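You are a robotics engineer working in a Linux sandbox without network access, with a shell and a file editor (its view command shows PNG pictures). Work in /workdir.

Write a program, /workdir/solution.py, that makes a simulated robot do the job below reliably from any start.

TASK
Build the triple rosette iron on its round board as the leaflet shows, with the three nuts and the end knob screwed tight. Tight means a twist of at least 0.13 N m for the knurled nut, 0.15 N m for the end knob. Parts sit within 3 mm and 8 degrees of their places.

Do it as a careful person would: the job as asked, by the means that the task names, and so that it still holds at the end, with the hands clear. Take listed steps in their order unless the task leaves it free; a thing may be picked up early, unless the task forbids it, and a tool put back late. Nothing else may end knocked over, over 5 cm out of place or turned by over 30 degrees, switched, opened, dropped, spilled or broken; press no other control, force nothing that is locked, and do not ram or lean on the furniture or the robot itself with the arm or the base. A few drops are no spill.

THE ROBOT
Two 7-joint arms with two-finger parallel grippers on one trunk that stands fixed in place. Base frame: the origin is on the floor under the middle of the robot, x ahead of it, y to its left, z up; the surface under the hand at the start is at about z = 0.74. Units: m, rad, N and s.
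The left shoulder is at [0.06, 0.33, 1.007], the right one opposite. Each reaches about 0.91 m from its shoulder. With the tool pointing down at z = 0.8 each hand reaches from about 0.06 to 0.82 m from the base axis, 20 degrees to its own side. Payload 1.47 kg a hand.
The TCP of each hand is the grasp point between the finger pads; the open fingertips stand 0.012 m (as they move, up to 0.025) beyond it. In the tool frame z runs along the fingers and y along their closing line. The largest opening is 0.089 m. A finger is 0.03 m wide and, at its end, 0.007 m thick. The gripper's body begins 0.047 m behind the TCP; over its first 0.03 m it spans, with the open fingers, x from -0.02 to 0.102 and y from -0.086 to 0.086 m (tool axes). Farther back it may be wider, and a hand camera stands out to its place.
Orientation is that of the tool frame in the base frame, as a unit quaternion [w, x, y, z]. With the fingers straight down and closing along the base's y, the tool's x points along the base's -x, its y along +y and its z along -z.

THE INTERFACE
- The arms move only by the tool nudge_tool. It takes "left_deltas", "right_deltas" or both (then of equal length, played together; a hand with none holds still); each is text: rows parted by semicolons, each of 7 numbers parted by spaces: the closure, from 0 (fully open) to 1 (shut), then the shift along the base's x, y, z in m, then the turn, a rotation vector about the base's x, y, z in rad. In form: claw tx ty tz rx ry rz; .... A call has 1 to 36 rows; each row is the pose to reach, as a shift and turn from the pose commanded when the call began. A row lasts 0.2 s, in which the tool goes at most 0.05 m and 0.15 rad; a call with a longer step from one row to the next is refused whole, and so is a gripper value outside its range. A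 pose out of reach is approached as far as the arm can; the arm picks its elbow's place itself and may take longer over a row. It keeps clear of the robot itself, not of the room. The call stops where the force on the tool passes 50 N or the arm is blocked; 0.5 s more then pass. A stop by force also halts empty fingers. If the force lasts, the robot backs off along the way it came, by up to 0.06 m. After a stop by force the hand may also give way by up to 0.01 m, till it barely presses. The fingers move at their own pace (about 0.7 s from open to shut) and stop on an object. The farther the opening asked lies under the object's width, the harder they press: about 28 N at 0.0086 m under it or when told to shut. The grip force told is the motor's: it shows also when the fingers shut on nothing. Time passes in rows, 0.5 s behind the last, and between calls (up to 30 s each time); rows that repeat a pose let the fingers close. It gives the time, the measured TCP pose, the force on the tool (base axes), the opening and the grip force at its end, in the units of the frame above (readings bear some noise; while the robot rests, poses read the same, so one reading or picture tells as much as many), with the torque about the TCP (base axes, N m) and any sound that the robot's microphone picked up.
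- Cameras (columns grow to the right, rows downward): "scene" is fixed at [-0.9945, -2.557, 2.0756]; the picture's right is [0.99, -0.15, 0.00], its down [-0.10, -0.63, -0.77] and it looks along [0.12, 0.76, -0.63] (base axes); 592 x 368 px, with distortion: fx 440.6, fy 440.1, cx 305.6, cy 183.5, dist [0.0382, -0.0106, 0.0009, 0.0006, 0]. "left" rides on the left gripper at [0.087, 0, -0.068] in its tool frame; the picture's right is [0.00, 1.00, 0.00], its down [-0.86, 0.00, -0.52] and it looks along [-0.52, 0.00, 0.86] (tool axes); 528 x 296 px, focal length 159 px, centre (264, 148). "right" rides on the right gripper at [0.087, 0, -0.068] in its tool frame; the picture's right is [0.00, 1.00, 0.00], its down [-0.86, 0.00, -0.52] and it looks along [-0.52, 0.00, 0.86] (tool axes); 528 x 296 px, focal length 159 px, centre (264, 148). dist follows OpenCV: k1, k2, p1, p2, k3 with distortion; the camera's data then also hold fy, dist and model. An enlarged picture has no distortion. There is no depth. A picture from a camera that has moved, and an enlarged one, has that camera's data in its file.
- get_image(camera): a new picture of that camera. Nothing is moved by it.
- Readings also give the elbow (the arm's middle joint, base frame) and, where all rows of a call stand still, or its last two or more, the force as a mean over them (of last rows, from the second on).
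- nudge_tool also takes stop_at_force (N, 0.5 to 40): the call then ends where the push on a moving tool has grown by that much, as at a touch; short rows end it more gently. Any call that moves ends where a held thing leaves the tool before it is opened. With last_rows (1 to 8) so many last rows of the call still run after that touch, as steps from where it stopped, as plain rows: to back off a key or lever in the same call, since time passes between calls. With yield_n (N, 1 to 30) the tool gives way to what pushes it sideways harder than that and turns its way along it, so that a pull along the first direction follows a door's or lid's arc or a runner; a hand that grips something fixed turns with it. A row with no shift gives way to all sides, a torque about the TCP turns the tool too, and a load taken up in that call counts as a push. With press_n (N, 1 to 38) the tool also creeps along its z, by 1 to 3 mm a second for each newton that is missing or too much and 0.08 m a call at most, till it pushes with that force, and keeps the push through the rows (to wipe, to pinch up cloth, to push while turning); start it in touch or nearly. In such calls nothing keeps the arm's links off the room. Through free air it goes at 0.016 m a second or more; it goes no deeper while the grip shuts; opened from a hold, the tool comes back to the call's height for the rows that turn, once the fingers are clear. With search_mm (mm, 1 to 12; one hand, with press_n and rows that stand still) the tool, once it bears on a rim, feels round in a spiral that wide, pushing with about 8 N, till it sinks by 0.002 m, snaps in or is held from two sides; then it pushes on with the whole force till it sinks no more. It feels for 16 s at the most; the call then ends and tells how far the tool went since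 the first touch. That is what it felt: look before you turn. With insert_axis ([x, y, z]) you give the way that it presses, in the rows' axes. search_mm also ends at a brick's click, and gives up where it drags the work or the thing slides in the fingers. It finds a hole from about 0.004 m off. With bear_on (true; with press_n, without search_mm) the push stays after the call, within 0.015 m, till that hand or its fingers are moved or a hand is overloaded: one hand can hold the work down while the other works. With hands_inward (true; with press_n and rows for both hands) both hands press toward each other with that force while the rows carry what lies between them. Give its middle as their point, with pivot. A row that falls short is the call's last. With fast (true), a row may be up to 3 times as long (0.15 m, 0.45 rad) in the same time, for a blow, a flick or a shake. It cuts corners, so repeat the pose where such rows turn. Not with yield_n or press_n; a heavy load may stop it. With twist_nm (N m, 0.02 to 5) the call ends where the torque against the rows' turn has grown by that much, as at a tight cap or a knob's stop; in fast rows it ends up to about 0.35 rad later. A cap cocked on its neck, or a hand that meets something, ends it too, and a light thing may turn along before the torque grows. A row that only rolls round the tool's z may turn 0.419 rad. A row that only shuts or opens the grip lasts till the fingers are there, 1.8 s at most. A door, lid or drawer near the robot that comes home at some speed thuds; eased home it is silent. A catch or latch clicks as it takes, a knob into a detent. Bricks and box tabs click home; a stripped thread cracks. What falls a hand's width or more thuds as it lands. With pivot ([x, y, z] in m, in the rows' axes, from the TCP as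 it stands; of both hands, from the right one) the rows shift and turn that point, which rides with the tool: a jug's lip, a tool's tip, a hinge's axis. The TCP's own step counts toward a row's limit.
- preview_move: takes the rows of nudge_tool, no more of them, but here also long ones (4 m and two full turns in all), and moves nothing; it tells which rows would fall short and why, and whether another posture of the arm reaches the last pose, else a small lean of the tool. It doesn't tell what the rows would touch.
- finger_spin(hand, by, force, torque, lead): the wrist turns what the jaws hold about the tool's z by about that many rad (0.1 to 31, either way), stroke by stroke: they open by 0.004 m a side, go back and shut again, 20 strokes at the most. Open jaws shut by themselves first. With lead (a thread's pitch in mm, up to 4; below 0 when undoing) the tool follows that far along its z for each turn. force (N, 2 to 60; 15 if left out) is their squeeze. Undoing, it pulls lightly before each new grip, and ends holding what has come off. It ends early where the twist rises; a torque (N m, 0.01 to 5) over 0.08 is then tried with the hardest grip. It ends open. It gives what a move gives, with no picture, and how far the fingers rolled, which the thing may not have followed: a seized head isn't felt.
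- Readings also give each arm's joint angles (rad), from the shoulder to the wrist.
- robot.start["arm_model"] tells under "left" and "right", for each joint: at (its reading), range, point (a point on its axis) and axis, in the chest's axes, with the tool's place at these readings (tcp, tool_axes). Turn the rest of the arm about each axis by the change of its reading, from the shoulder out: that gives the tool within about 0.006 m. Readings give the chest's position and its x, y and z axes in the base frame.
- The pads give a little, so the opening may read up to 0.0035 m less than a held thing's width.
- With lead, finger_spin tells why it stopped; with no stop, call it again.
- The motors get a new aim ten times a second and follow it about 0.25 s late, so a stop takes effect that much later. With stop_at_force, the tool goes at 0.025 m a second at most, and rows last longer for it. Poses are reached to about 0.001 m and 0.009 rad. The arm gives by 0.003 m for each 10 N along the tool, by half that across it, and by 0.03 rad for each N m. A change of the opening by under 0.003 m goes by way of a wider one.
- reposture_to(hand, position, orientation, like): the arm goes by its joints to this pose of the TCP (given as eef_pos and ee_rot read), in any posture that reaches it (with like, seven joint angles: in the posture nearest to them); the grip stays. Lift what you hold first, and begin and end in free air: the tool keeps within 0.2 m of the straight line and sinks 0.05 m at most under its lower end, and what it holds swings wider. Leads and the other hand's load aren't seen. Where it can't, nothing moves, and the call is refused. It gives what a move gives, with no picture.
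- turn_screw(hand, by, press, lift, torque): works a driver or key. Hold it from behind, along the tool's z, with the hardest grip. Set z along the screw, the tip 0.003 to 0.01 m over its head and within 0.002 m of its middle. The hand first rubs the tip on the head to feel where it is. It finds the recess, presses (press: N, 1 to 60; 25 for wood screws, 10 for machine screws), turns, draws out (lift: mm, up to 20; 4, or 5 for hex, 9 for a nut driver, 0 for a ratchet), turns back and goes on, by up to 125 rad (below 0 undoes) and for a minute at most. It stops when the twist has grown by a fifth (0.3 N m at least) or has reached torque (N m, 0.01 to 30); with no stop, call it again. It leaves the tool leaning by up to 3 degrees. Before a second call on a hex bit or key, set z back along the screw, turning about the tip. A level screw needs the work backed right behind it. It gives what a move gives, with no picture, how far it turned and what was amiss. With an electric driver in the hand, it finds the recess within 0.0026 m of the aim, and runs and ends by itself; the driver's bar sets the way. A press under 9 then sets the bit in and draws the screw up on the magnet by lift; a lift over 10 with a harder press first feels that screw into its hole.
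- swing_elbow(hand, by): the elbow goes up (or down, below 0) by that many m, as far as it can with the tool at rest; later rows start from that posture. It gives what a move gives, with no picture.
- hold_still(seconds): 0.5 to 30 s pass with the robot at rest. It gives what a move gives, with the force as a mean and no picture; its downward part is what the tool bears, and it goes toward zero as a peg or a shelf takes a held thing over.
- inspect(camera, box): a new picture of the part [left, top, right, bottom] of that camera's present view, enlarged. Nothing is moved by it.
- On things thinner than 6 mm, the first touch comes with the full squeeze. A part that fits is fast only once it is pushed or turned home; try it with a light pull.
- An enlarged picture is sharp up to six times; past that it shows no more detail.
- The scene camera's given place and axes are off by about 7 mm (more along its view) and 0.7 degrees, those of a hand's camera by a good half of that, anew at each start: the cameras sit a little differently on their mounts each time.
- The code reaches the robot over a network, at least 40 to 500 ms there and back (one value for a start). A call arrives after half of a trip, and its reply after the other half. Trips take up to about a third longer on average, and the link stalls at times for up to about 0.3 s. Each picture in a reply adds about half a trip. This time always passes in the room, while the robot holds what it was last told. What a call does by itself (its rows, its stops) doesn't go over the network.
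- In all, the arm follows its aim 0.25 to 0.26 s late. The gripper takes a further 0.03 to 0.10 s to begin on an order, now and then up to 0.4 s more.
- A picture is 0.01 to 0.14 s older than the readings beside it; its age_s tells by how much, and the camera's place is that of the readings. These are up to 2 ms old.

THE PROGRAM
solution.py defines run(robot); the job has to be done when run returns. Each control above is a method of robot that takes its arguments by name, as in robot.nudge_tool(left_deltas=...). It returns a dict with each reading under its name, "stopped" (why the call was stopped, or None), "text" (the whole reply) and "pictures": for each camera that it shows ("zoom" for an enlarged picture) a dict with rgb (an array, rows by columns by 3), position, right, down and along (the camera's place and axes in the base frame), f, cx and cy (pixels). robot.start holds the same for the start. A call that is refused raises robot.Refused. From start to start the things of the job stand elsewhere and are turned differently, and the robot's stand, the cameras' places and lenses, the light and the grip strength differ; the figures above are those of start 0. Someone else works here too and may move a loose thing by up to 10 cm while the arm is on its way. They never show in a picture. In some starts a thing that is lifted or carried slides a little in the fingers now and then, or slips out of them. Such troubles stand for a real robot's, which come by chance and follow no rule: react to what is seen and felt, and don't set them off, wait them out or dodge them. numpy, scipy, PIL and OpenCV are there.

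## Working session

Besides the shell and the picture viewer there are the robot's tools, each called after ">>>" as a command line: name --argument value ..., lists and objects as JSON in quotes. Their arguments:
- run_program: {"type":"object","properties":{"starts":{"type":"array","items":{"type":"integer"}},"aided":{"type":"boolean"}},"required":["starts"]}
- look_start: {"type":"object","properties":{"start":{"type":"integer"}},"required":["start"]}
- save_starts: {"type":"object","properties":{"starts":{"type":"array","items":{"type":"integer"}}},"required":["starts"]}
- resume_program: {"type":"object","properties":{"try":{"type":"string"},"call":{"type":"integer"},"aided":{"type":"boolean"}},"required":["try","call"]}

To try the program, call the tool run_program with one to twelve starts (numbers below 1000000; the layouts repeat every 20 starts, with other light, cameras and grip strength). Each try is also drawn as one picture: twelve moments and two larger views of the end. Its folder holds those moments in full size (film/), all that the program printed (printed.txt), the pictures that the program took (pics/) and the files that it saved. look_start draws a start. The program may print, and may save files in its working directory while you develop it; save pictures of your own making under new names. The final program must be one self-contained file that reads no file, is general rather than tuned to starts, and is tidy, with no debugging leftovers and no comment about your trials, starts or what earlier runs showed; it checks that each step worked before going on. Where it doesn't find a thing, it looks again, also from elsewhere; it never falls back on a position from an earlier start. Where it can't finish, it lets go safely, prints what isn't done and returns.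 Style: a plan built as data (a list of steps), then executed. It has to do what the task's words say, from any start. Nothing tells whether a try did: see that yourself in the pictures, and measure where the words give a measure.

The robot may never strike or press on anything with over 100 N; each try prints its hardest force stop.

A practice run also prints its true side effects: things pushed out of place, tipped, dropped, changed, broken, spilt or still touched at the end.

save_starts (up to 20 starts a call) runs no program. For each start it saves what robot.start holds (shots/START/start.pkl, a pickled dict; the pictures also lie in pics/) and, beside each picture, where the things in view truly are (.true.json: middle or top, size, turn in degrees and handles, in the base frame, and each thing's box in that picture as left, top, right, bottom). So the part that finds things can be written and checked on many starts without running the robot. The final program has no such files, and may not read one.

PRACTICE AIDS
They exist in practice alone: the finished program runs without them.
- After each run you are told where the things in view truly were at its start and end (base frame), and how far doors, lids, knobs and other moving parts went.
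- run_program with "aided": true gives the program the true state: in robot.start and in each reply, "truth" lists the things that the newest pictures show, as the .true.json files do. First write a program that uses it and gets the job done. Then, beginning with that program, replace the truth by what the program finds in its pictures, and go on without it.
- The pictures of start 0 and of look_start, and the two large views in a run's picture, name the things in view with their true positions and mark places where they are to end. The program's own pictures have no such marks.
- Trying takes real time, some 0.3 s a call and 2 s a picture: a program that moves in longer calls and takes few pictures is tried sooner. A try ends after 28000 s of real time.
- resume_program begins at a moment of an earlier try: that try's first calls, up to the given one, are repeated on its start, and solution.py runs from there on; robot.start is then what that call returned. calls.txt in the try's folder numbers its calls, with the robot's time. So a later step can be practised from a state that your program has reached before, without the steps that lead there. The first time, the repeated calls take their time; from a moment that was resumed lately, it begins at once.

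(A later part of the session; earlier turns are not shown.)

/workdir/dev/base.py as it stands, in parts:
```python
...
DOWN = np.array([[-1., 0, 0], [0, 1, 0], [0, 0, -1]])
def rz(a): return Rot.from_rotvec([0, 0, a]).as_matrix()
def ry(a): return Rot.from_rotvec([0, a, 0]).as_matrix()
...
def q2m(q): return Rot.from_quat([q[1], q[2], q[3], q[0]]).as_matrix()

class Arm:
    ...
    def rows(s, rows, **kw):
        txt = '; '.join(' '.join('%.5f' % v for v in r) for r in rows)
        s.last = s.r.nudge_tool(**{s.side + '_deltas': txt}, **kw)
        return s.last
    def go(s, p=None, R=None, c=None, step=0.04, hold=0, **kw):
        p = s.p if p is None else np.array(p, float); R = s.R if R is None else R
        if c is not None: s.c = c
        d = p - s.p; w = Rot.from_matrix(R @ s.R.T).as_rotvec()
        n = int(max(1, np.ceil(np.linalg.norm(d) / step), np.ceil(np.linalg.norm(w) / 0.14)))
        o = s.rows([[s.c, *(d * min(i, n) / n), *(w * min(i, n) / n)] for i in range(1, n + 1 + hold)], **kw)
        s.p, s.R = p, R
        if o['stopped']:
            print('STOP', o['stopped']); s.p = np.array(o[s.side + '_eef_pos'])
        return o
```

>>> run_program --starts '[4]' --aided true

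```text
start 4: the program ran to its end; ended at 6 s after 8 calls; force stops 0; side effects: none; picture: runs/003_start4/film.png
truly, at the start (base frame, m): rosette board middle [0.545, 0.104, 0.754], turned -97.0 degrees; heart batter mould middle [0.7, 0.344, 0.759], turned -38.0 degrees; flower batter mould middle [0.435, 0.32, 0.759], turned 28.0 degrees; clover batter mould middle [0.56, 0.307, 0.759], turned 104.0 degrees; three-armed stem middle [0.623, -0.091, 0.812], turned 24.0 degrees; heat guard middle [0.414, -0.35, 0.747], turned -26.0 degrees; wooden grip middle [0.392, -0.038, 0.78], turned -107.0 degrees; knurled nut middle [0.336, 0.053, 0.747], turned -107.0 degrees; knurled nut middle [0.363, 0.132, 0.747], turned 119.0 degrees; knurled nut middle [0.452, -0.065, 0.747], turned 51.0 degrees; end knob middle [0.481, -0.29, 0.75], turned -166.0 degrees; piston rod middle [0.505, -0.358, 0.798], turned 90.0 degrees; pump spring middle [0.585, -0.36, 0.762], turned 90.0 degrees; pump lid middle [0.485, -0.48, 0.751], turned -90.0 degrees; rosette iron leaflet middle [0.832, -0.002, 0.873], turned -88.0 degrees; pump body middle [0.595, -0.48, 0.806], turned -90.0 degrees
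truly, at the end (base frame, m): rosette board middle [0.545, 0.104, 0.754], turned -97.0 degrees; heart batter mould middle [0.7, 0.344, 0.759], turned -38.0 degrees; flower batter mould middle [0.435, 0.32, 0.759], turned 28.0 degrees; clover batter mould middle [0.56, 0.307, 0.759], turned 104.0 degrees; three-armed stem middle [0.623, -0.091, 0.812], turned 24.0 degrees; heat guard middle [0.414, -0.35, 0.747], turned -26.0 degrees; wooden grip middle [0.392, -0.038, 0.78], turned -107.0 degrees; knurled nut middle [0.336, 0.053, 0.747], turned -107.0 degrees; knurled nut middle [0.363, 0.132, 0.747], turned 119.0 degrees; knurled nut middle [0.452, -0.065, 0.747], turned 51.0 degrees; end knob middle [0.481, -0.29, 0.75], turned -166.0 degrees; rosette iron leaflet middle [0.832, -0.002, 0.873], turned -88.0 degrees; piston rod middle [0.505, -0.358, 0.798], turned 90.0 degrees; pump lid middle [0.485, -0.48, 0.751], turned -90.0 degrees; guide bush middle [0.37, -0.54, 0.751], turned 90.0 degrees; pump spring middle [0.585, -0.36, 0.762], turned 90.0 degrees
gles: [0.942, 0.136, -0.4, 1.916, -0.44, 0.627, -2.283]
left_elbow: [0.1268, 0.2707, 1.289]
right_eef_pos: [0.3988, -0.3994, 1.0817]
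right_ee_rot: [0.0, 0.0, 1.0, 0.0]
right_ft_force: [0.0, -0.7, 0.3]
right_torque: [0.0, 0.02, -0.01]
right_width: 0.089
right_grip_force: 0.1
right_joint angles: [0.574, -0.562, -0.571, 2.131, -0.293, 1.501, -3.044]
right_elbow: [-0.0256, -0.4174, 1.2786]
left joints allow a turn about the tool's z of: [0.698, -6.283]
chest position: [-0.0, -0.0001, 1.0069]
chest axes: [[1.0, -0.0001, -0.0001], [0.0001, 1.0, 0.0001], [0.0001, -0.0001, 1.0]]
dict_keys(['stopped', 'text', 't', 'left_eef_pos', 'left_ee_rot', 'left_ft_force', 'left_torque', 'left_width', 'left_grip_force', 'left_joint angles', 'left_elbow', 'right_eef_pos', 'right_ee_rot', 'right_ft_force', 'right_torque', 'right_width', 'right_grip_force', 'right_joint angles', 'right_elbow', "left joints allow a turn about the tool's z of", 'chest position', 'chest axes', 'truth', 'pictures'])
dict_keys([])
taken
1.41 times; it has an f, cx and cy of its own
{'position': array([0.4918, 0.0406, 1.0362]), 'right': array([-0.0021,  1.    , -0.002 ]), 'down': array([0.4118, 0.0027, 0.9113]), 'along': array([ 0.9113,  0.001 , -0.4118]), 'f': 223.7, 'cx': 262.6, 'cy': 180.4, 'age_s': 0.045, 'rgb': (296, 528, 3)}
3.29 times; it has an f, cx and cy of its own
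{'position': array([0.4918, 0.0407, 1.0362]), 'right': array([-0.0022,  1.    , -0.002 ]), 'down': array([0.4118, 0.0028, 0.9112]), 'along': array([ 0.9112,  0.0011, -0.4118]), 'f': 521.9, 'cx': 474.5, 'cy': 355.2, 'age_s': 0.044, 'rgb': (296, 528, 3)}
3.29 times; it has an f, cx and cy of its own
{'position': array([0.4918, 0.0407, 1.0362]), 'right': array([-0.0022,  1.    , -0.0021]), 'down': array([0.4119, 0.0029, 0.9112]), 'along': array([ 0.9112,  0.0012, -0.4119]), 'f': 521.9, 'cx': 63.4, 'cy': 355.2, 'age_s': 0.033, 'rgb': (296, 528, 3)}
3.29 times; it has an f, cx and cy of its own
{'position': array([0.4918, 0.0407, 1.0363]), 'right': array([-0.0022,  1.    , -0.0021]), 'down': array([0.4119, 0.0029, 0.9112]), 'along': array([ 0.9112,  0.0011, -0.4119]), 'f': 521.9, 'cx': 474.5, 'cy': 125.0, 'age_s': 0.045, 'rgb': (296, 528, 3)}
3.29 times; it has an f, cx and cy of its own
{'position': array([0.4918, 0.0407, 1.0363]), 'right': array([-0.0022,  1.    , -0.0021]), 'down': array([0.4119, 0.0029, 0.9112]), 'along': array([ 0.9112,  0.0012, -0.4119]), 'f': 521.9, 'cx': 63.4, 'cy': 125.0, 'age_s': 0.035, 'rgb': (296, 528, 3)}
```

```bash
cd /workdir; ls -R runs/003_start4; cat runs/003_start4/calls.txt; cat > dev/tile.py <<'E'
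import sys,cv2,numpy as np
# tile.py out cols scale rot files...
out,cols,sc,rot=sys.argv[1],int(sys.argv[2]),float(sys.argv[3]),int(sys.argv[4])
ims=[]
for f in sys.argv[5:]:
    im=cv2.imread(f)
    if rot: im=im[::-1,::-1]
    im=cv2.resize(im,(int(528*sc),int(296*sc)),interpolation=cv2.INTER_CUBIC if sc>1 else cv2.INTER_AREA)
    cv2.putText(im,f.split('/')[-1][:-4],(3,12),0,.4,(0,255,255),1); ims.append(im)
while len(ims)%cols: ims.append(ims[0]*0)
cv2.imwrite(out,np.vstack([np.hstack(ims[i:i+cols]) for i in range(0,len(ims),cols)]))
E
python3 dev/tile.py dev/t.png 2 1.4 1 $(ls runs/003_start4/pics/*.png | tail -6)
```

```text
runs/003_start4:
calls.txt
film
film.png
pics
printed.txt
solution.py

runs/003_start4/film:
00_0s.png
01_0s.png
02_0s.png
03_5s.png
04_5s.png
05_5s.png
06_5s.png
07_5s.png
08_5s.png
09_6s.png
10_6s.png
11_6s.png

runs/003_start4/pics:
000_left.json
000_left.png
000_right.json
000_right.png
000_scene.json
000_scene.png
003_left.json
003_left.png
004_zoom.json
004_zoom.png
006_zoom.json
006_zoom.png
007_zoom.json
007_zoom.png
008_zoom.json
008_zoom.png
009_zoom.json
009_zoom.png
1 2.2 s nudge_tool
2 4.5 s nudge_tool
3 4.7 s get_image
4 5.0 s inspect
5 5.3 s inspect
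6 5.6 s inspect
7 5.9 s inspect
8 6.2 s inspect
```

View /workdir/dev/t.png

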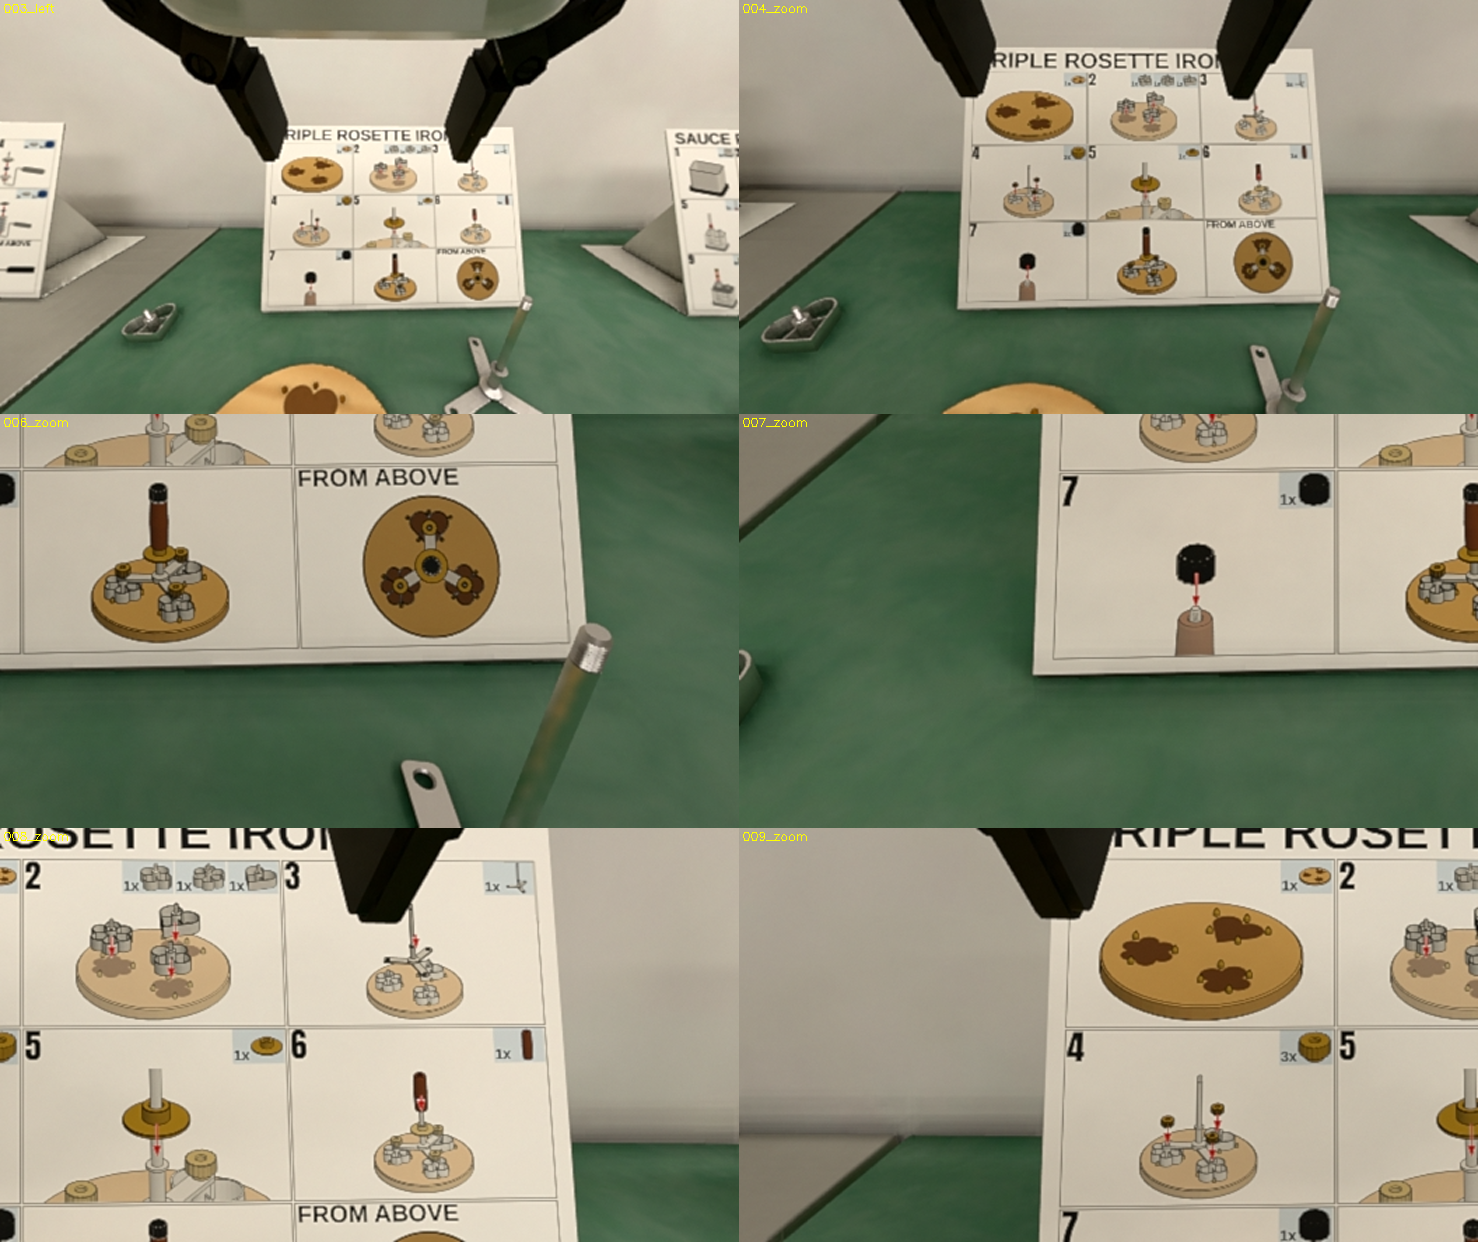

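```bash
cd /workdir; cat >> dev/base.py <<'E'

CAM_P = np.array([0.087, 0, -0.068])
TILT = np.arcsin(0.517)
def project(c, X):
    d = np.asarray(X, float) - c['position']
    z = d @ c['along']
    return np.stack([c['cx'] + c['f'] * (d @ c['right']) / z, c['cy'] + c['f'] * (d @ c['down']) / z], -1)
def view_pose(X, dist, pitch, yaw, lead=0.0):
    "camera looks at X from dist; pitch: angle of the view from straight down"
    R = rz(yaw) @ ry(TILT - pitch) @ DOWN
    d = rz(yaw) @ np.array([np.sin(pitch - lead), 0, -np.cos(pitch - lead)])
    return np.asarray(X) - dist * d - R @ CAM_P, R
def cam_now(o, side):
    R = q2m(o[side + '_ee_rot']); p = np.array(o[side + '_eef_pos'])
    return dict(position=p + R @ CAM_P, right=R[:, 1], down=R @ [-0.856, 0, -0.517], along=R @ [-0.517, 0, 0.856], f=158.7, cx=264., cy=148.)
def zoom(arm, X, size):
    c = cam_now(arm.last, arm.side)
    u, v = project(c, X); h = max(296 / 12, c['f'] * size / 2 / ((np.asarray(X) - c['position']) @ c['along']))
    w = h * 528 / 296
    return arm.r.inspect(camera=arm.side, box=[int(u - w), int(v - h), int(u + w), int(v + h)])
E
cat dev/base.py > solution.py; cat >> solution.py <<'E'

def run(robot):
    L, Rr = Arm(robot, 'left'), Arm(robot, 'right')
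    Rr.go([0.40, -0.40, 1.08], DOWN)
    out = []
    def shot(a, name, X, size, dist, pitch, yaw):
        p, R = view_pose(X, dist, pitch, yaw)
        a.go(p, R, hold=2)
        o = zoom(a, X, size); z = o['pictures']['zoom']
        print(name, np.round(p, 3), a.last[a.side + '_eef_pos'], z['f'])
        out.append((name, z, {k: v for k, v in a.last.items() if k != 'pictures'}))
    for n, X in (('flower', [0.435, 0.32, 0.755]), ('clover', [0.56, 0.307, 0.755]), ('heart', [0.7, 0.344, 0.755])):
        shot(L, n, X, 0.075, 0.2, 0, 0)
        shot(L, n, X, 0.075, 0.2, 0.9, 0)
    shot(L, 'board', [0.545, 0.104, 0.76], 0.22, 0.26, 0, 0)
    shot(L, 'board', [0.545, 0.104, 0.76], 0.16, 0.26, 0.8, 0)
    shot(L, 'nut', [0.363, 0.132, 0.747], 0.03, 0.2, 0, 0)
    shot(L, 'nut', [0.363, 0.132, 0.747], 0.03, 0.2, 0.8, 0)
    L.go([0.40, 0.40, 1.08], DOWN)
    shot(Rr, 'stem', [0.623, -0.091, 0.75], 0.14, 0.30, 0, 0)
    shot(Rr, 'stem', [0.623, -0.091, 0.80], 0.17, 0.28, 0.9, 0)
    shot(Rr, 'grip', [0.392, -0.038, 0.82], 0.05, 0.2, 0, 0)
    shot(Rr, 'grip', [0.392, -0.038, 0.78], 0.1, 0.22, 0.8, 0)
    shot(Rr, 'knob', [0.481, -0.29, 0.75], 0.04, 0.28, 0.8, 0)
    shot(Rr, 'guard', [0.414, -0.35, 0.75], 0.06, 0.2, 0.8, 0)
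    shot(Rr, 'guard', [0.414, -0.35, 0.75], 0.06, 0.24, 0, 0)
    shot(Rr, 'knob', [0.481, -0.29, 0.75], 0.04, 0.25, 0, 0)
    pickle.dump(out, open('shots1.pkl', 'wb'))
E
```

```text
(no output)
```

>>> run_program --starts '[4]' --aided true

```text
start 4: the program ran to its end; ended at 56 s after 38 calls; force stops 0; side effects: none; picture: runs/004_start4/film.png
truly, at the start (base frame, m): rosette board middle [0.545, 0.104, 0.754], turned -97.0 degrees; heart batter mould middle [0.7, 0.344, 0.759], turned -38.0 degrees; flower batter mould middle [0.435, 0.32, 0.759], turned 28.0 degrees; clover batter mould middle [0.56, 0.307, 0.759], turned 104.0 degrees; three-armed stem middle [0.623, -0.091, 0.812], turned 24.0 degrees; heat guard middle [0.414, -0.35, 0.747], turned -26.0 degrees; wooden grip middle [0.392, -0.038, 0.78], turned -107.0 degrees; knurled nut middle [0.336, 0.053, 0.747], turned -107.0 degrees; knurled nut middle [0.363, 0.132, 0.747], turned 119.0 degrees; knurled nut middle [0.452, -0.065, 0.747], turned 51.0 degrees; end knob middle [0.481, -0.29, 0.75], turned -166.0 degrees; piston rod middle [0.505, -0.358, 0.798], turned 90.0 degrees; pump spring middle [0.585, -0.36, 0.762], turned 90.0 degrees; pump lid middle [0.485, -0.48, 0.751], turned -90.0 degrees; rosette iron leaflet middle [0.832, -0.002, 0.873], turned -88.0 degrees; pump body middle [0.595, -0.48, 0.806], turned -90.0 degrees
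truly, at the end (base frame, m): rosette board middle [0.545, 0.104, 0.754], turned -97.0 degrees; heart batter mould middle [0.72, 0.261, 0.759], turned -27.0 degrees; flower batter mould middle [0.435, 0.32, 0.759], turned 28.0 degrees; clover batter mould middle [0.56, 0.307, 0.759], turned 104.0 degrees; three-armed stem middle [0.623, -0.091, 0.812], turned 24.0 degrees; heat guard middle [0.414, -0.35, 0.747], turned -26.0 degrees; wooden grip middle [0.392, -0.038, 0.78], turned -107.0 degrees; knurled nut middle [0.336, 0.053, 0.747], turned -107.0 degrees; knurled nut middle [0.363, 0.132, 0.747], turned 119.0 degrees; knurled nut middle [0.452, -0.065, 0.747], turned 51.0 degrees; end knob middle [0.481, -0.29, 0.75], turned -166.0 degrees; piston rod middle [0.505, -0.358, 0.798], turned 90.0 degrees; pump spring middle [0.585, -0.36, 0.762], turned 90.0 degrees; pump lid middle [0.485, -0.48, 0.751], turned -90.0 degrees; pump body middle [0.595, -0.48, 0.806], turned -90.0 degrees; guide bush middle [0.37, -0.54, 0.751], turned 90.0 degrees
flower [0.474 0.32  0.852] [0.4773, 0.3213, 0.8512] 782.8
flower [0.384 0.32  0.846] [0.3825, 0.3205, 0.8454] 790.4
clover [0.599 0.307 0.852] [0.5972, 0.307, 0.8504] 782.8
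clover [0.509 0.307 0.846] [0.5081, 0.3069, 0.8459] 790.4
heart [0.739 0.344 0.852] [0.6869, 0.3331, 0.8493] 782.8
heart [0.649 0.344 0.846] [0.5976, 0.3354, 0.8453] 930.9
board [0.584 0.104 0.917] [0.5327, 0.0945, 0.9148] 345.3
board [0.46  0.104 0.897] [0.4085, 0.0965, 0.8946] 539.9
nut [0.402 0.132 0.844] [0.3495, 0.1237, 0.8413] 952.0
nut [0.321 0.132 0.843] [0.27, 0.1229, 0.8409] 952.0
stem [ 0.662 -0.091  0.947] [0.61, -0.1496, 0.9728] 690.7
stem [ 0.509 -0.091  0.941] [0.4576, -0.1506, 0.9665] 579.8
grip [ 0.431 -0.038  0.917] [0.3812, -0.0975, 0.9424] 952.0
grip [ 0.336 -0.038  0.89 ] [0.2849, -0.0982, 0.9155] 797.9
knob [ 0.382 -0.29   0.901] [0.3322, -0.3496, 0.9283] 952.0
guard [ 0.372 -0.35   0.846] [0.3215, -0.4111, 0.8716] 939.3
guard [ 0.453 -0.35   0.887] [0.4028, -0.4097, 0.9132] 939.3
knob [ 0.52  -0.29   0.897] [0.4688, -0.3484, 0.9242] 952.0
```

```bash
cd /workdir; ls runs/004_start4/; python3 dev/tile.py dev/t.png 3 1.0 0 $(ls runs/004_start4/pics/*zoom.png); python3 -c "
import pickle
o=pickle.load(open('runs/004_start4/shots1.pkl','rb'))
print(o[4][2]['text']); print(o[10][2]['text'][-900:])"
```

```text
calls.txt
film
film.png
pics
printed.txt
shots1.pkl
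solution.py
t: 17.2
left_eef_pos: [0.6869, 0.3331, 0.8493]
left_ee_rot: [-0.174, 0.001, 0.985, -0.001]
left_ft_force: [0.4, -0.8, -1.0]
left_torque: [0.05, -0.04, -0.05]
left_width: 0.0888
left_grip_force: 0.0
left_joint angles: [-0.178, 1.29, 0.888, 0.433, -0.784, 1.911, -2.979]
left_elbow: [0.3516, 0.3442, 1.0554]
left hand out of reach, approached as far as the arm can: row 6 (row 6: the arm is stretched; short by 0.019 m and 0.07 rad)
right_eef_pos: [0.3994, -0.3999, 1.0814]
right_ee_rot: [0.0, 0.0, 1.0, 0.0]
right_ft_force: [-0.3, -0.1, -0.6]
right_torque: [-0.01, 0.06, 0.0]
right_width: 0.089
right_grip_force: 0.1
right_joint angles: [0.579, -0.562, -0.574, 2.131, -0.295, 1.501, -3.042]
right_elbow: [-0.0266, -0.418, 1.2793]
left joints allow a turn about the tool's z of: [0.0, -6.109]
chest position: [-0.0, -0.0003, 1.0069]
chest axes: [[1.0, 0.0, -0.0001], [0.0, 1.0, 0.0003], [0.0001, -0.0003, 1.0]]
t: 37.5
left_eef_pos: [0.3464, 0.3913, 1.0772]
left_ee_rot: [0.1, 0.0, 0.995, 0.001]
left_ft_force: [0.2, 0.5, -0.1]
left_torque: [0.0, -0.01, -0.02]
left_width: 0.0888
left_grip_force: 0.0
left_joint angles: [-1.948, 1.325, 2.51, 2.353, -0.806, 1.813, -2.463]
left_elbow: [-0.0105, 0.5981, 1.1204]
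right_eef_pos: [0.61, -0.1496, 0.9728]
right_ee_rot: [-0.216, 0.001, 0.976, -0.002]
right_ft_force: [0.7, 0.1, -0.4]
right_torque: [0.01, 0.0, 0.0]
right_width: 0.089
right_grip_force: 0.0
right_joint angles: [0.298, 1.005, -0.136, 0.478, 0.225, 2.086, -2.871]
right_elbow: [0.3252, -0.2553, 1.121]
right hand out of reach, approached as far as the arm can: row 9 (row 9: the arm is stretched; short by 0.005 m and 0.0 rad)
right joints allow a turn about the tool's z of: [5.934, -0.175]
chest position: [-0.0001, 0.0, 1.0069]
chest axes: [[1.0, 0.0, 0.0], [0.0, 1.0, 0.0], [0.0, 0.0, 1.0]]
```

View /workdir/dev/t.png

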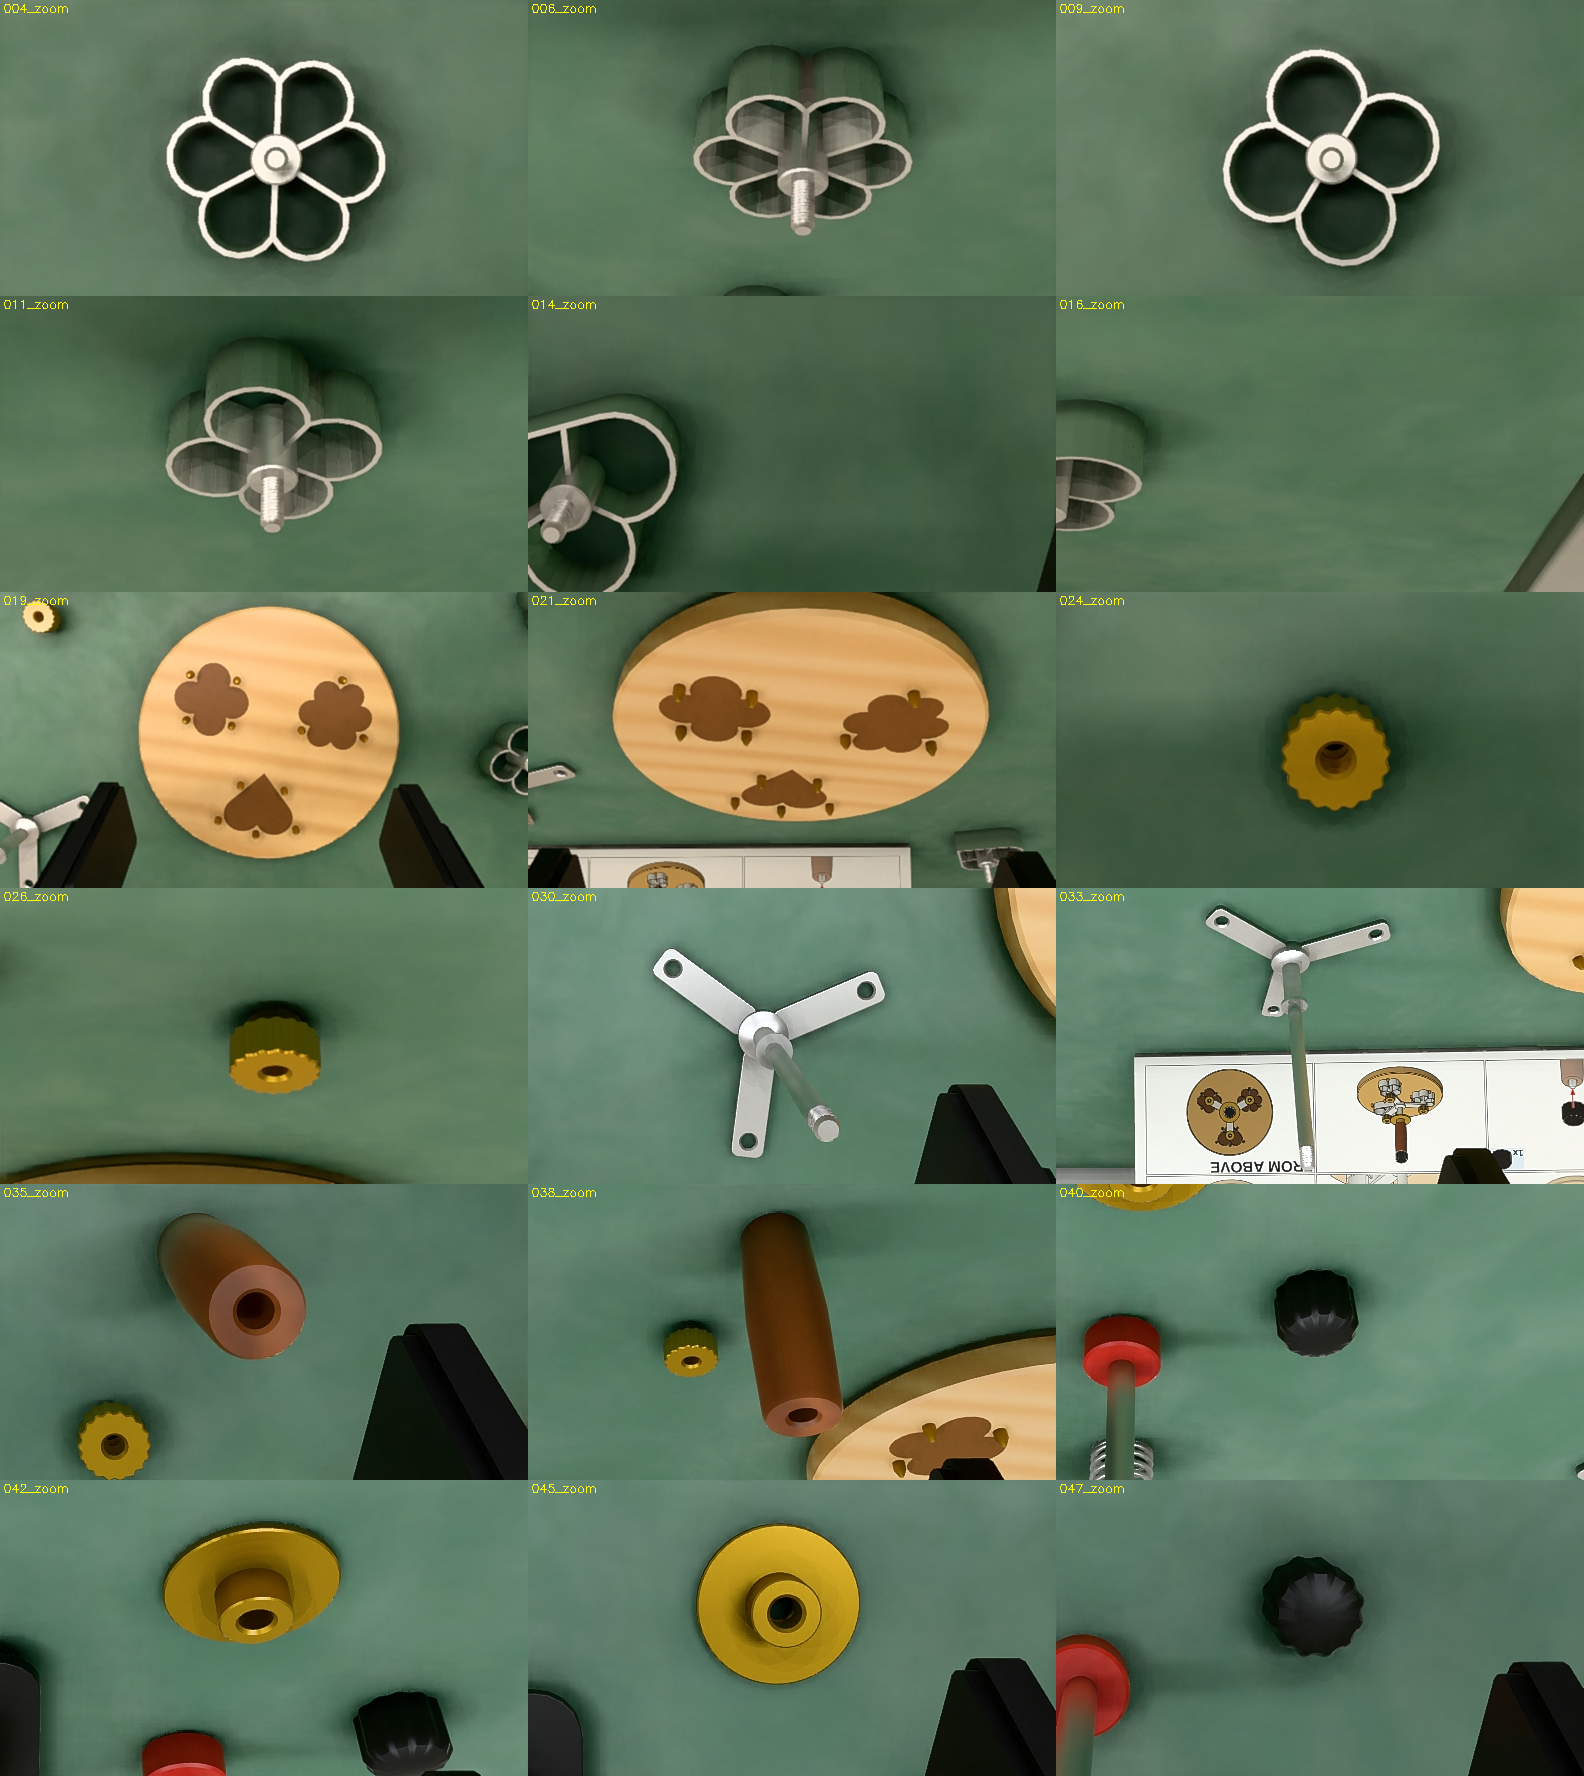

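```bash
cd /workdir; python3 - <<'E'
s=open('dev/base.py').read()
s=s.replace("""        p = s.p if p is None""","""        s.p = np.array(s.last[s.side + '_eef_pos']); s.R = q2m(s.last[s.side + '_ee_rot'])
        p = s.p if p is None""")
s=s.replace("""        s.p, s.R = p, R
""","""        s.p, s.R = p, R
        if 'out of reach' in o['text']: print([l for l in o['text'].split('\\n') if 'reach' in l])
""")
s+='''
def err(a, o):
    return np.round((np.array(o[a.side + '_eef_pos']) - a.p) * 1000, 1), np.round(Rot.from_matrix(q2m(o[a.side + '_ee_rot']) @ a.R.T).as_rotvec() * 1000, 1)
'''
open('dev/base.py','w').write(s)
E
cat dev/base.py > solution.py; cat >> solution.py <<'E'

def run(robot):
    L, Rr = Arm(robot, 'left'), Arm(robot, 'right')
    Rr.go([0.35, -0.40, 1.08], DOWN)
    out = []
    def shot(a, name, X, size, dist, pitch, yaw):
        p, R = view_pose(X, dist, pitch, yaw)
        a.go(p, R, hold=2)
        o = zoom(a, X, size); z = o['pictures']['zoom']
        h = robot.hold_still(seconds=0.5)
        print(name, err(a, a.last), err(a, h), np.round(h[a.side + '_joint angles'], 2))
        out.append((name, a.side, z, {k: v for k, v in h.items() if k != 'pictures'}))
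    P = np.array([0.45, 0.1, 0.95])
    o = L.go(P, DOWN); print(err(L, o))
    for i in range(3): print('hold', err(L, robot.hold_still(seconds=0.5)))
    for i in range(3): o = L.go(P, DOWN); print('again', err(L, o))
    for d in (0.0005, 0.0005, 0.0005, -0.0005, -0.0005, -0.0005, 0.002, -0.002):
        o = L.rows([[0, d, 0, 0, 0, 0, 0]]); print(d, err(L, o), err(L, robot.hold_still(seconds=1)))
    B = [0.545, 0.104, 0.758]
    for a, sg in ((L, 1), (Rr, -1)):
        for d, pt, yaw in ((0.26, 0, 0), (0.22, 0.54, 0), (0.26, 0.8, 0.5), (0.22, 0.54, 1.57), (0.24, 0.0, 1.57), (0.22, 0.3, 2.4), (0.2, 0.54, 3.14), (0.24, 0.0, 3.14), (0.24, 0.54, 4.4), (0.3, 0.54, 2.5), (0.3, 0.54, 1.0)):
            shot(a, 'board', B, 0.17, d + (0.06 if a is Rr else 0.0), pt, yaw * sg)
        a.go([0.35, 0.40 * sg, 1.08], DOWN)
    # gripper of the left hand seen by the right camera
    G = np.array([0.42, 0.1, 0.95])
    for yaw, c in ((0, 0.75), (1.57, 0.75), (1.57, 0.0), (1.57, 0.6)):
        L.go(G, rz(yaw) @ DOWN, c=c, hold=4)
        shot(Rr, 'gripper', G + [0, 0, 0.07], 0.24, 0.3, 1.5, 1.2 if False else 1.57)
        print(L.last['left_width'])
    pickle.dump(out, open('shots2.pkl', 'wb'))
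E
```

```text
(no output)
```

>>> run_program --starts '[4]'

```text
start 4: the program ran to its end; ended at 153 s after 108 calls; force stops 0; side effects: none; picture: runs/005_start4/film.png
truly, at the start (base frame, m): rosette board middle [0.545, 0.104, 0.754], turned -97.0 degrees; heart batter mould middle [0.7, 0.344, 0.759], turned -38.0 degrees; flower batter mould middle [0.435, 0.32, 0.759], turned 28.0 degrees; clover batter mould middle [0.56, 0.307, 0.759], turned 104.0 degrees; three-armed stem middle [0.623, -0.091, 0.812], turned 24.0 degrees; heat guard middle [0.414, -0.35, 0.747], turned -26.0 degrees; wooden grip middle [0.392, -0.038, 0.78], turned -107.0 degrees; knurled nut middle [0.336, 0.053, 0.747], turned -107.0 degrees; knurled nut middle [0.363, 0.132, 0.747], turned 119.0 degrees; knurled nut middle [0.452, -0.065, 0.747], turned 51.0 degrees; end knob middle [0.481, -0.29, 0.75], turned -166.0 degrees; piston rod middle [0.505, -0.358, 0.798], turned 90.0 degrees; pump spring middle [0.585, -0.36, 0.762], turned 90.0 degrees; pump lid middle [0.485, -0.48, 0.751], turned -90.0 degrees; rosette iron leaflet middle [0.832, -0.002, 0.873], turned -88.0 degrees; pump body middle [0.595, -0.48, 0.806], turned -90.0 degrees
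truly, at the end (base frame, m): rosette board middle [0.545, 0.104, 0.754], turned -97.0 degrees; heart batter mould middle [0.7, 0.344, 0.759], turned -38.0 degrees; flower batter mould middle [0.435, 0.32, 0.759], turned 28.0 degrees; clover batter mould middle [0.56, 0.307, 0.759], turned 104.0 degrees; three-armed stem middle [0.623, -0.091, 0.812], turned 24.0 degrees; heat guard middle [0.414, -0.35, 0.747], turned -26.0 degrees; wooden grip middle [0.392, -0.038, 0.78], turned -107.0 degrees; knurled nut middle [0.336, 0.053, 0.747], turned -107.0 degrees; knurled nut middle [0.363, 0.132, 0.747], turned 119.0 degrees; knurled nut middle [0.452, -0.065, 0.747], turned 51.0 degrees; end knob middle [0.481, -0.29, 0.75], turned -166.0 degrees; piston rod middle [0.505, -0.358, 0.798], turned 90.0 degrees; pump spring middle [0.585, -0.36, 0.762], turned 90.0 degrees; rosette iron leaflet middle [0.832, -0.002, 0.873], turned -88.0 degrees
3  0.99 -1.56]
board (array([1.3, 0.9, 0.3]), array([-1.2,  4.3, -3.5])) (array([1.3, 0.8, 0.4]), array([-0.5,  2.4, -3.6])) [ 1.4   0.74 -0.95  1.45  0.71  1.05 -0.39]
board (array([ 1.3, -0.3, -0.5]), array([ 4. , -2.7, -1.6])) (array([ 1.3, -0.3, -0.4]), array([ 4. , -2.7, -1.6])) [ 1.06  1.04 -0.91  0.87  0.75  1.49  0.42]
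board (array([ 0.5, -0.4,  0.9]), array([-1.1, -1.4,  2.3])) (array([ 0.5, -0.3,  0.9]), array([-1.1, -1.4,  2.3])) [ 1.97  0.84 -1.36  1.83  0.62  0.74  0.48]
board (array([-0.8,  0.8,  0.2]), array([-1.2,  1.8, -1.4])) (array([-0.9,  0.9,  0.3]), array([-1.2,  1.8, -1.4])) [ 1.34  0.94 -1.25  1.27  0.87  1.51  1.46]
['right hand out of reach, approached as far as the arm can: row 8 (row 8: the arm is stretched; short by 0.009 m and 0.105 rad)']
board (array([-30.2, -59.3, -24. ]), array([  -1.3,   -1.2, -916.3])) (array([-30. , -59.8, -24.2]), array([-1.900e+00,  8.000e-01, -9.163e+02])) [ 0.83  1.14 -0.91  0.35  0.82  1.77  0.82]
board (array([ 1.3, -0.4, -1. ]), array([-2.8, -1.8,  1.1])) (array([ 1.4, -0.4, -1. ]), array([-2.8, -1.8, -1.6])) [ 1.06  0.92 -0.56  0.64  0.44  1.65 -1.4 ]
['right hand out of reach, approached as far as the arm can: row 11 (row 11: joint 2, 7 at its end (1 is at the shoulder); short by 0.007 m and 0.052 rad)']
gripper (array([-13.9, -53.7,  -0. ]), array([-133.9,  130.3, -259.6])) (array([-13.9, -53.7,  -0. ]), array([-133.9,  130.3, -259.6])) [ 2.1  -2.02 -0.77  2.39 -1.21  1.62 -3.06]
0.0214
['right hand out of reach, approached as far as the arm can: row 1 (row 1: joint 2, 7 at its end (1 is at the shoulder); short by 0.017 m and 0.105 rad)']
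gripper (array([-13.9, -51.8,  -0.1]), array([-133.9,  132.8, -258.3])) (array([-13.8, -51.9,  -0. ]), array([-133.9,  130.3, -259.6])) [ 2.11 -2.02 -0.77  2.39 -1.21  1.62 -3.06]
0.0214
['right hand out of reach, approached as far as the arm can: row 1 (row 1: joint 2, 7 at its end (1 is at the shoulder); short by 0.015 m and 0.105 rad)']
gripper (array([-13.9, -48.7,   1. ]), array([-135.8,  130.8, -251.3])) (array([-13.9, -48.8,   1.1]), array([-135.8,  130.8, -251.3])) [ 2.12 -2.01 -0.77  2.39 -1.21  1.62 -3.06]
0.0888
['right hand out of reach, approached as far as the arm can: row 1 (row 1: joint 2, 7 at its end (1 is at the shoulder); short by 0.016 m and 0.105 rad)']
gripper (array([-13.9, -47.7,   2.1]), array([-135.8,  130.8, -251.3])) (array([-14. , -47.7,   1.9]), array([-135.8,  130.8, -251.3])) [ 2.13 -2.01 -0.77  2.38 -1.21  1.62 -3.06]
0.0351
```

```bash
cd /workdir; sed 's/array//g' runs/005_start4/printed.txt | head -36 | cut -c1-190; python3 dev/tile.py dev/t.png 3 1.0 0 $(ls runs/005_start4/pics/*zoom.png | sed -n '1p;3p;6p;14p;16p;23,26p')
```

```text
(([ 1.1,  1.3, -0.5]), ([2., 4., 0.]))
hold (([ 0.9,  1. , -0.4]), ([0., 0., 0.]))
hold (([ 0.9,  1. , -0.4]), ([0., 0., 0.]))
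hold (([ 0.9,  1. , -0.4]), ([0., 0., 0.]))
again (([-0.2, -0.2, -0.3]), ([0., 0., 0.]))
again (([-0.2, -0.1, -0.4]), ([0., 0., 0.]))
again (([-0.2, -0.2,  0.7]), ([0., 0., 0.]))
0.0005 (([-0.2, -0.2,  0.6]), ([0., 0., 0.])) (([-0.1, -0.2,  0.6]), ([0., 0., 0.]))
0.0005 (([ 0.9, -0.1,  0.6]), ([0., 0., 0.])) (([ 0.9, -0.1,  0.7]), ([0., 0., 0.]))
0.0005 (([ 0.8, -1.2,  0.7]), ([0., 0., 0.])) (([ 0.8, -1. ,  0.8]), ([0., 0., 0.]))
-0.0005 (([ 0.1, -0.9,  0.7]), ([0., 0., 0.])) (([ 0.4, -1. ,  0.6]), ([0., 0., 0.]))
-0.0005 (([ 0.4, -1. ,  0.6]), ([0., 0., 0.])) (([ 0.4, -1. ,  0.6]), ([0., 0., 0.]))
-0.0005 (([-0.6, -0.8,  0.5]), ([0., 0., 0.])) (([-0.6, -0.8,  0.4]), ([0., 0., 0.]))
0.002 (([ 0.9, -1. ,  0.7]), ([0., 0., 0.])) (([ 0.9, -1. ,  0.8]), ([0., 0., 0.]))
-0.002 (([-1.2, -1.4,  0.8]), ([0., 0., 0.])) (([-1.2, -1.2,  0.6]), ([0., 0., 0.]))
board (([-0.4, -0.6,  0.6]), ([ 0.5, -2.9,  1.9])) (([-0.5, -0.5,  0.6]), ([ 0.5, -2.9,  1.9])) [ 0.46  1.02 -0.38  0.67  0.45  2.02 -2.89]
board (([ 0.1,  0.2, -0.1]), ([-2. ,  2.7, -2. ])) (([ 0.3,  0.2, -0.1]), ([-0. ,  2.7, -2. ])) [ 0.96  0.28 -0.53  2.    0.18  0.91 -2.82]
board (([ 1. ,  0.3, -0.2]), ([ 0.7, -1.8,  3.1])) (([ 1. ,  0.3, -0.1]), ([ 0.7, -1.8,  3.1])) [ 1.23  0.11 -0.58  2.19 -0.26  0.77 -1.81]
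board (([-0.6,  0.5,  0.1]), ([-0.9, -1.4, -2. ])) (([-0.6,  0.5,  0.2]), ([ 1.9, -1.4, -4.9])) [ 1.05  0.41 -0.64  1.86  0.3   0.96 -1.3 ]
board (([-0. , -1.4,  0.2]), ([ 3.6,  1. , -0.9])) (([-0. , -1.4,  0.2]), ([ 3.6,  1. , -0.9])) [ 0.7   0.24 -0.55  2.07  0.84  0.96 -1.93]
board (([ 0.5,  1.7, -0.5]), ([ 0.3,  0.1, -2.6])) (([ 0.4,  1.8, -0.5]), ([ 0.3,  0.1, -2.6])) [ 1.1   0.23 -0.71  2.15  0.4   0.61 -0.62]
board (([-0.8, -0.2, -0.1]), ([ 4. , -2.7,  1.6])) (([-0.9, -0.3, -0.1]), ([ 4. , -2.7,  1.6])) [ 1.13  0.51 -0.81  1.85  0.44  0.96  0.13]
board (([ 0.6, -0.2, -0.6]), ([-1.9,  2.9,  1.1])) (([ 0.6, -0.1, -0.6]), ([-1.9,  2.9,  1.1])) [ 2.13  0.24 -1.61  2.49 -0.19  0.2   0.75]
board (([-0.3, -0.7,  0.9]), ([-2.4, -3.4, -1.4])) (([-0.4, -0.7,  0.9]), ([-2.4, -3.4, -1.4])) [ 1.3   0.5  -1.06  1.88  0.5   1.05  1.28]
board (([ 0.2,  0.6, -0. ]), ([ 1.4, -5.5,  5.1])) (([ 0.1,  0.6, -0.1]), ([ 1.4, -5.5,  5.1])) [ 0.95  0.54 -0.65  1.48  0.33  1.23 -0.38]
board (([-0.3,  0.8,  0.6]), ([-2.6, -0.2, -1.1])) (([-0.3,  0.7,  0.6]), ([-2.6, -0.2, -1.1])) [ 0.95  0.23 -0.43  1.83  0.11  1.1  -1.66]
['right hand out of reach, approached as far as the arm can: row 13 (row 13: the arm is stretched; short by 0.035 m and 0.035 rad)']
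board (([-44.8, -98.8,  18.9]), ([  -0.5, -103.8,   -1.9])) (([-44.8, -98.9,  19.1]), ([  -0.5, -103.8,   -1.9])) [ 0.58  1.05 -0.4   0.36  0.56  2.15 -2.62]
board (([-1.4, -1.7, -1.3]), ([-2. , -1.3,  4. ])) (([-1.4, -1.5, -1.2]), ([ 0. , -1.3,  4. ])) [ 1.25  0.58 -0.61  1.46  0.34  1.21 -2.56]
board (([0.5, 1.4, 2. ]), ([-0.7,  0.2,  0.7])) (([0.5, 1.3, 2. ]), ([-0.7,  0.2,  0.7])) [ 1.57  0.66 -0.78  1.42  0.21  1.18 -1.8 ]
board (([0.2, 0.1, 0. ]), ([ 5.1,  2.8, -6.4])) (([ 0.2,  0. , -0.2]), ([ 5.1,  2.8, -6.4])) [ 1.06  1.   -0.7   0.77  0.58  1.51 -0.97]
board (([-1.8, -1.1, -0.6]), ([-1.9, -9.7,  2.4])) (([-1.6, -1.3, -0.7]), ([-1.9, -9.7,  2.4])) [ 1.16  0.43 -0.72  1.74  0.93  0.99 -1.56]
board (([1.3, 0.9, 0.3]), ([-1.2,  4.3, -3.5])) (([1.3, 0.8, 0.4]), ([-0.5,  2.4, -3.6])) [ 1.4   0.74 -0.95  1.45  0.71  1.05 -0.39]
board (([ 1.3, -0.3, -0.5]), ([ 4. , -2.7, -1.6])) (([ 1.3, -0.3, -0.4]), ([ 4. , -2.7, -1.6])) [ 1.06  1.04 -0.91  0.87  0.75  1.49  0.42]
board (([ 0.5, -0.4,  0.9]), ([-1.1, -1.4,  2.3])) (([ 0.5, -0.3,  0.9]), ([-1.1, -1.4,  2.3])) [ 1.97  0.84 -1.36  1.83  0.62  0.74  0.48]
board (([-0.8,  0.8,  0.2]), ([-1.2,  1.8, -1.4])) (([-0.9,  0.9,  0.3]), ([-1.2,  1.8, -1.4])) [ 1.34  0.94 -1.25  1.27  0.87  1.51  1.46]
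```

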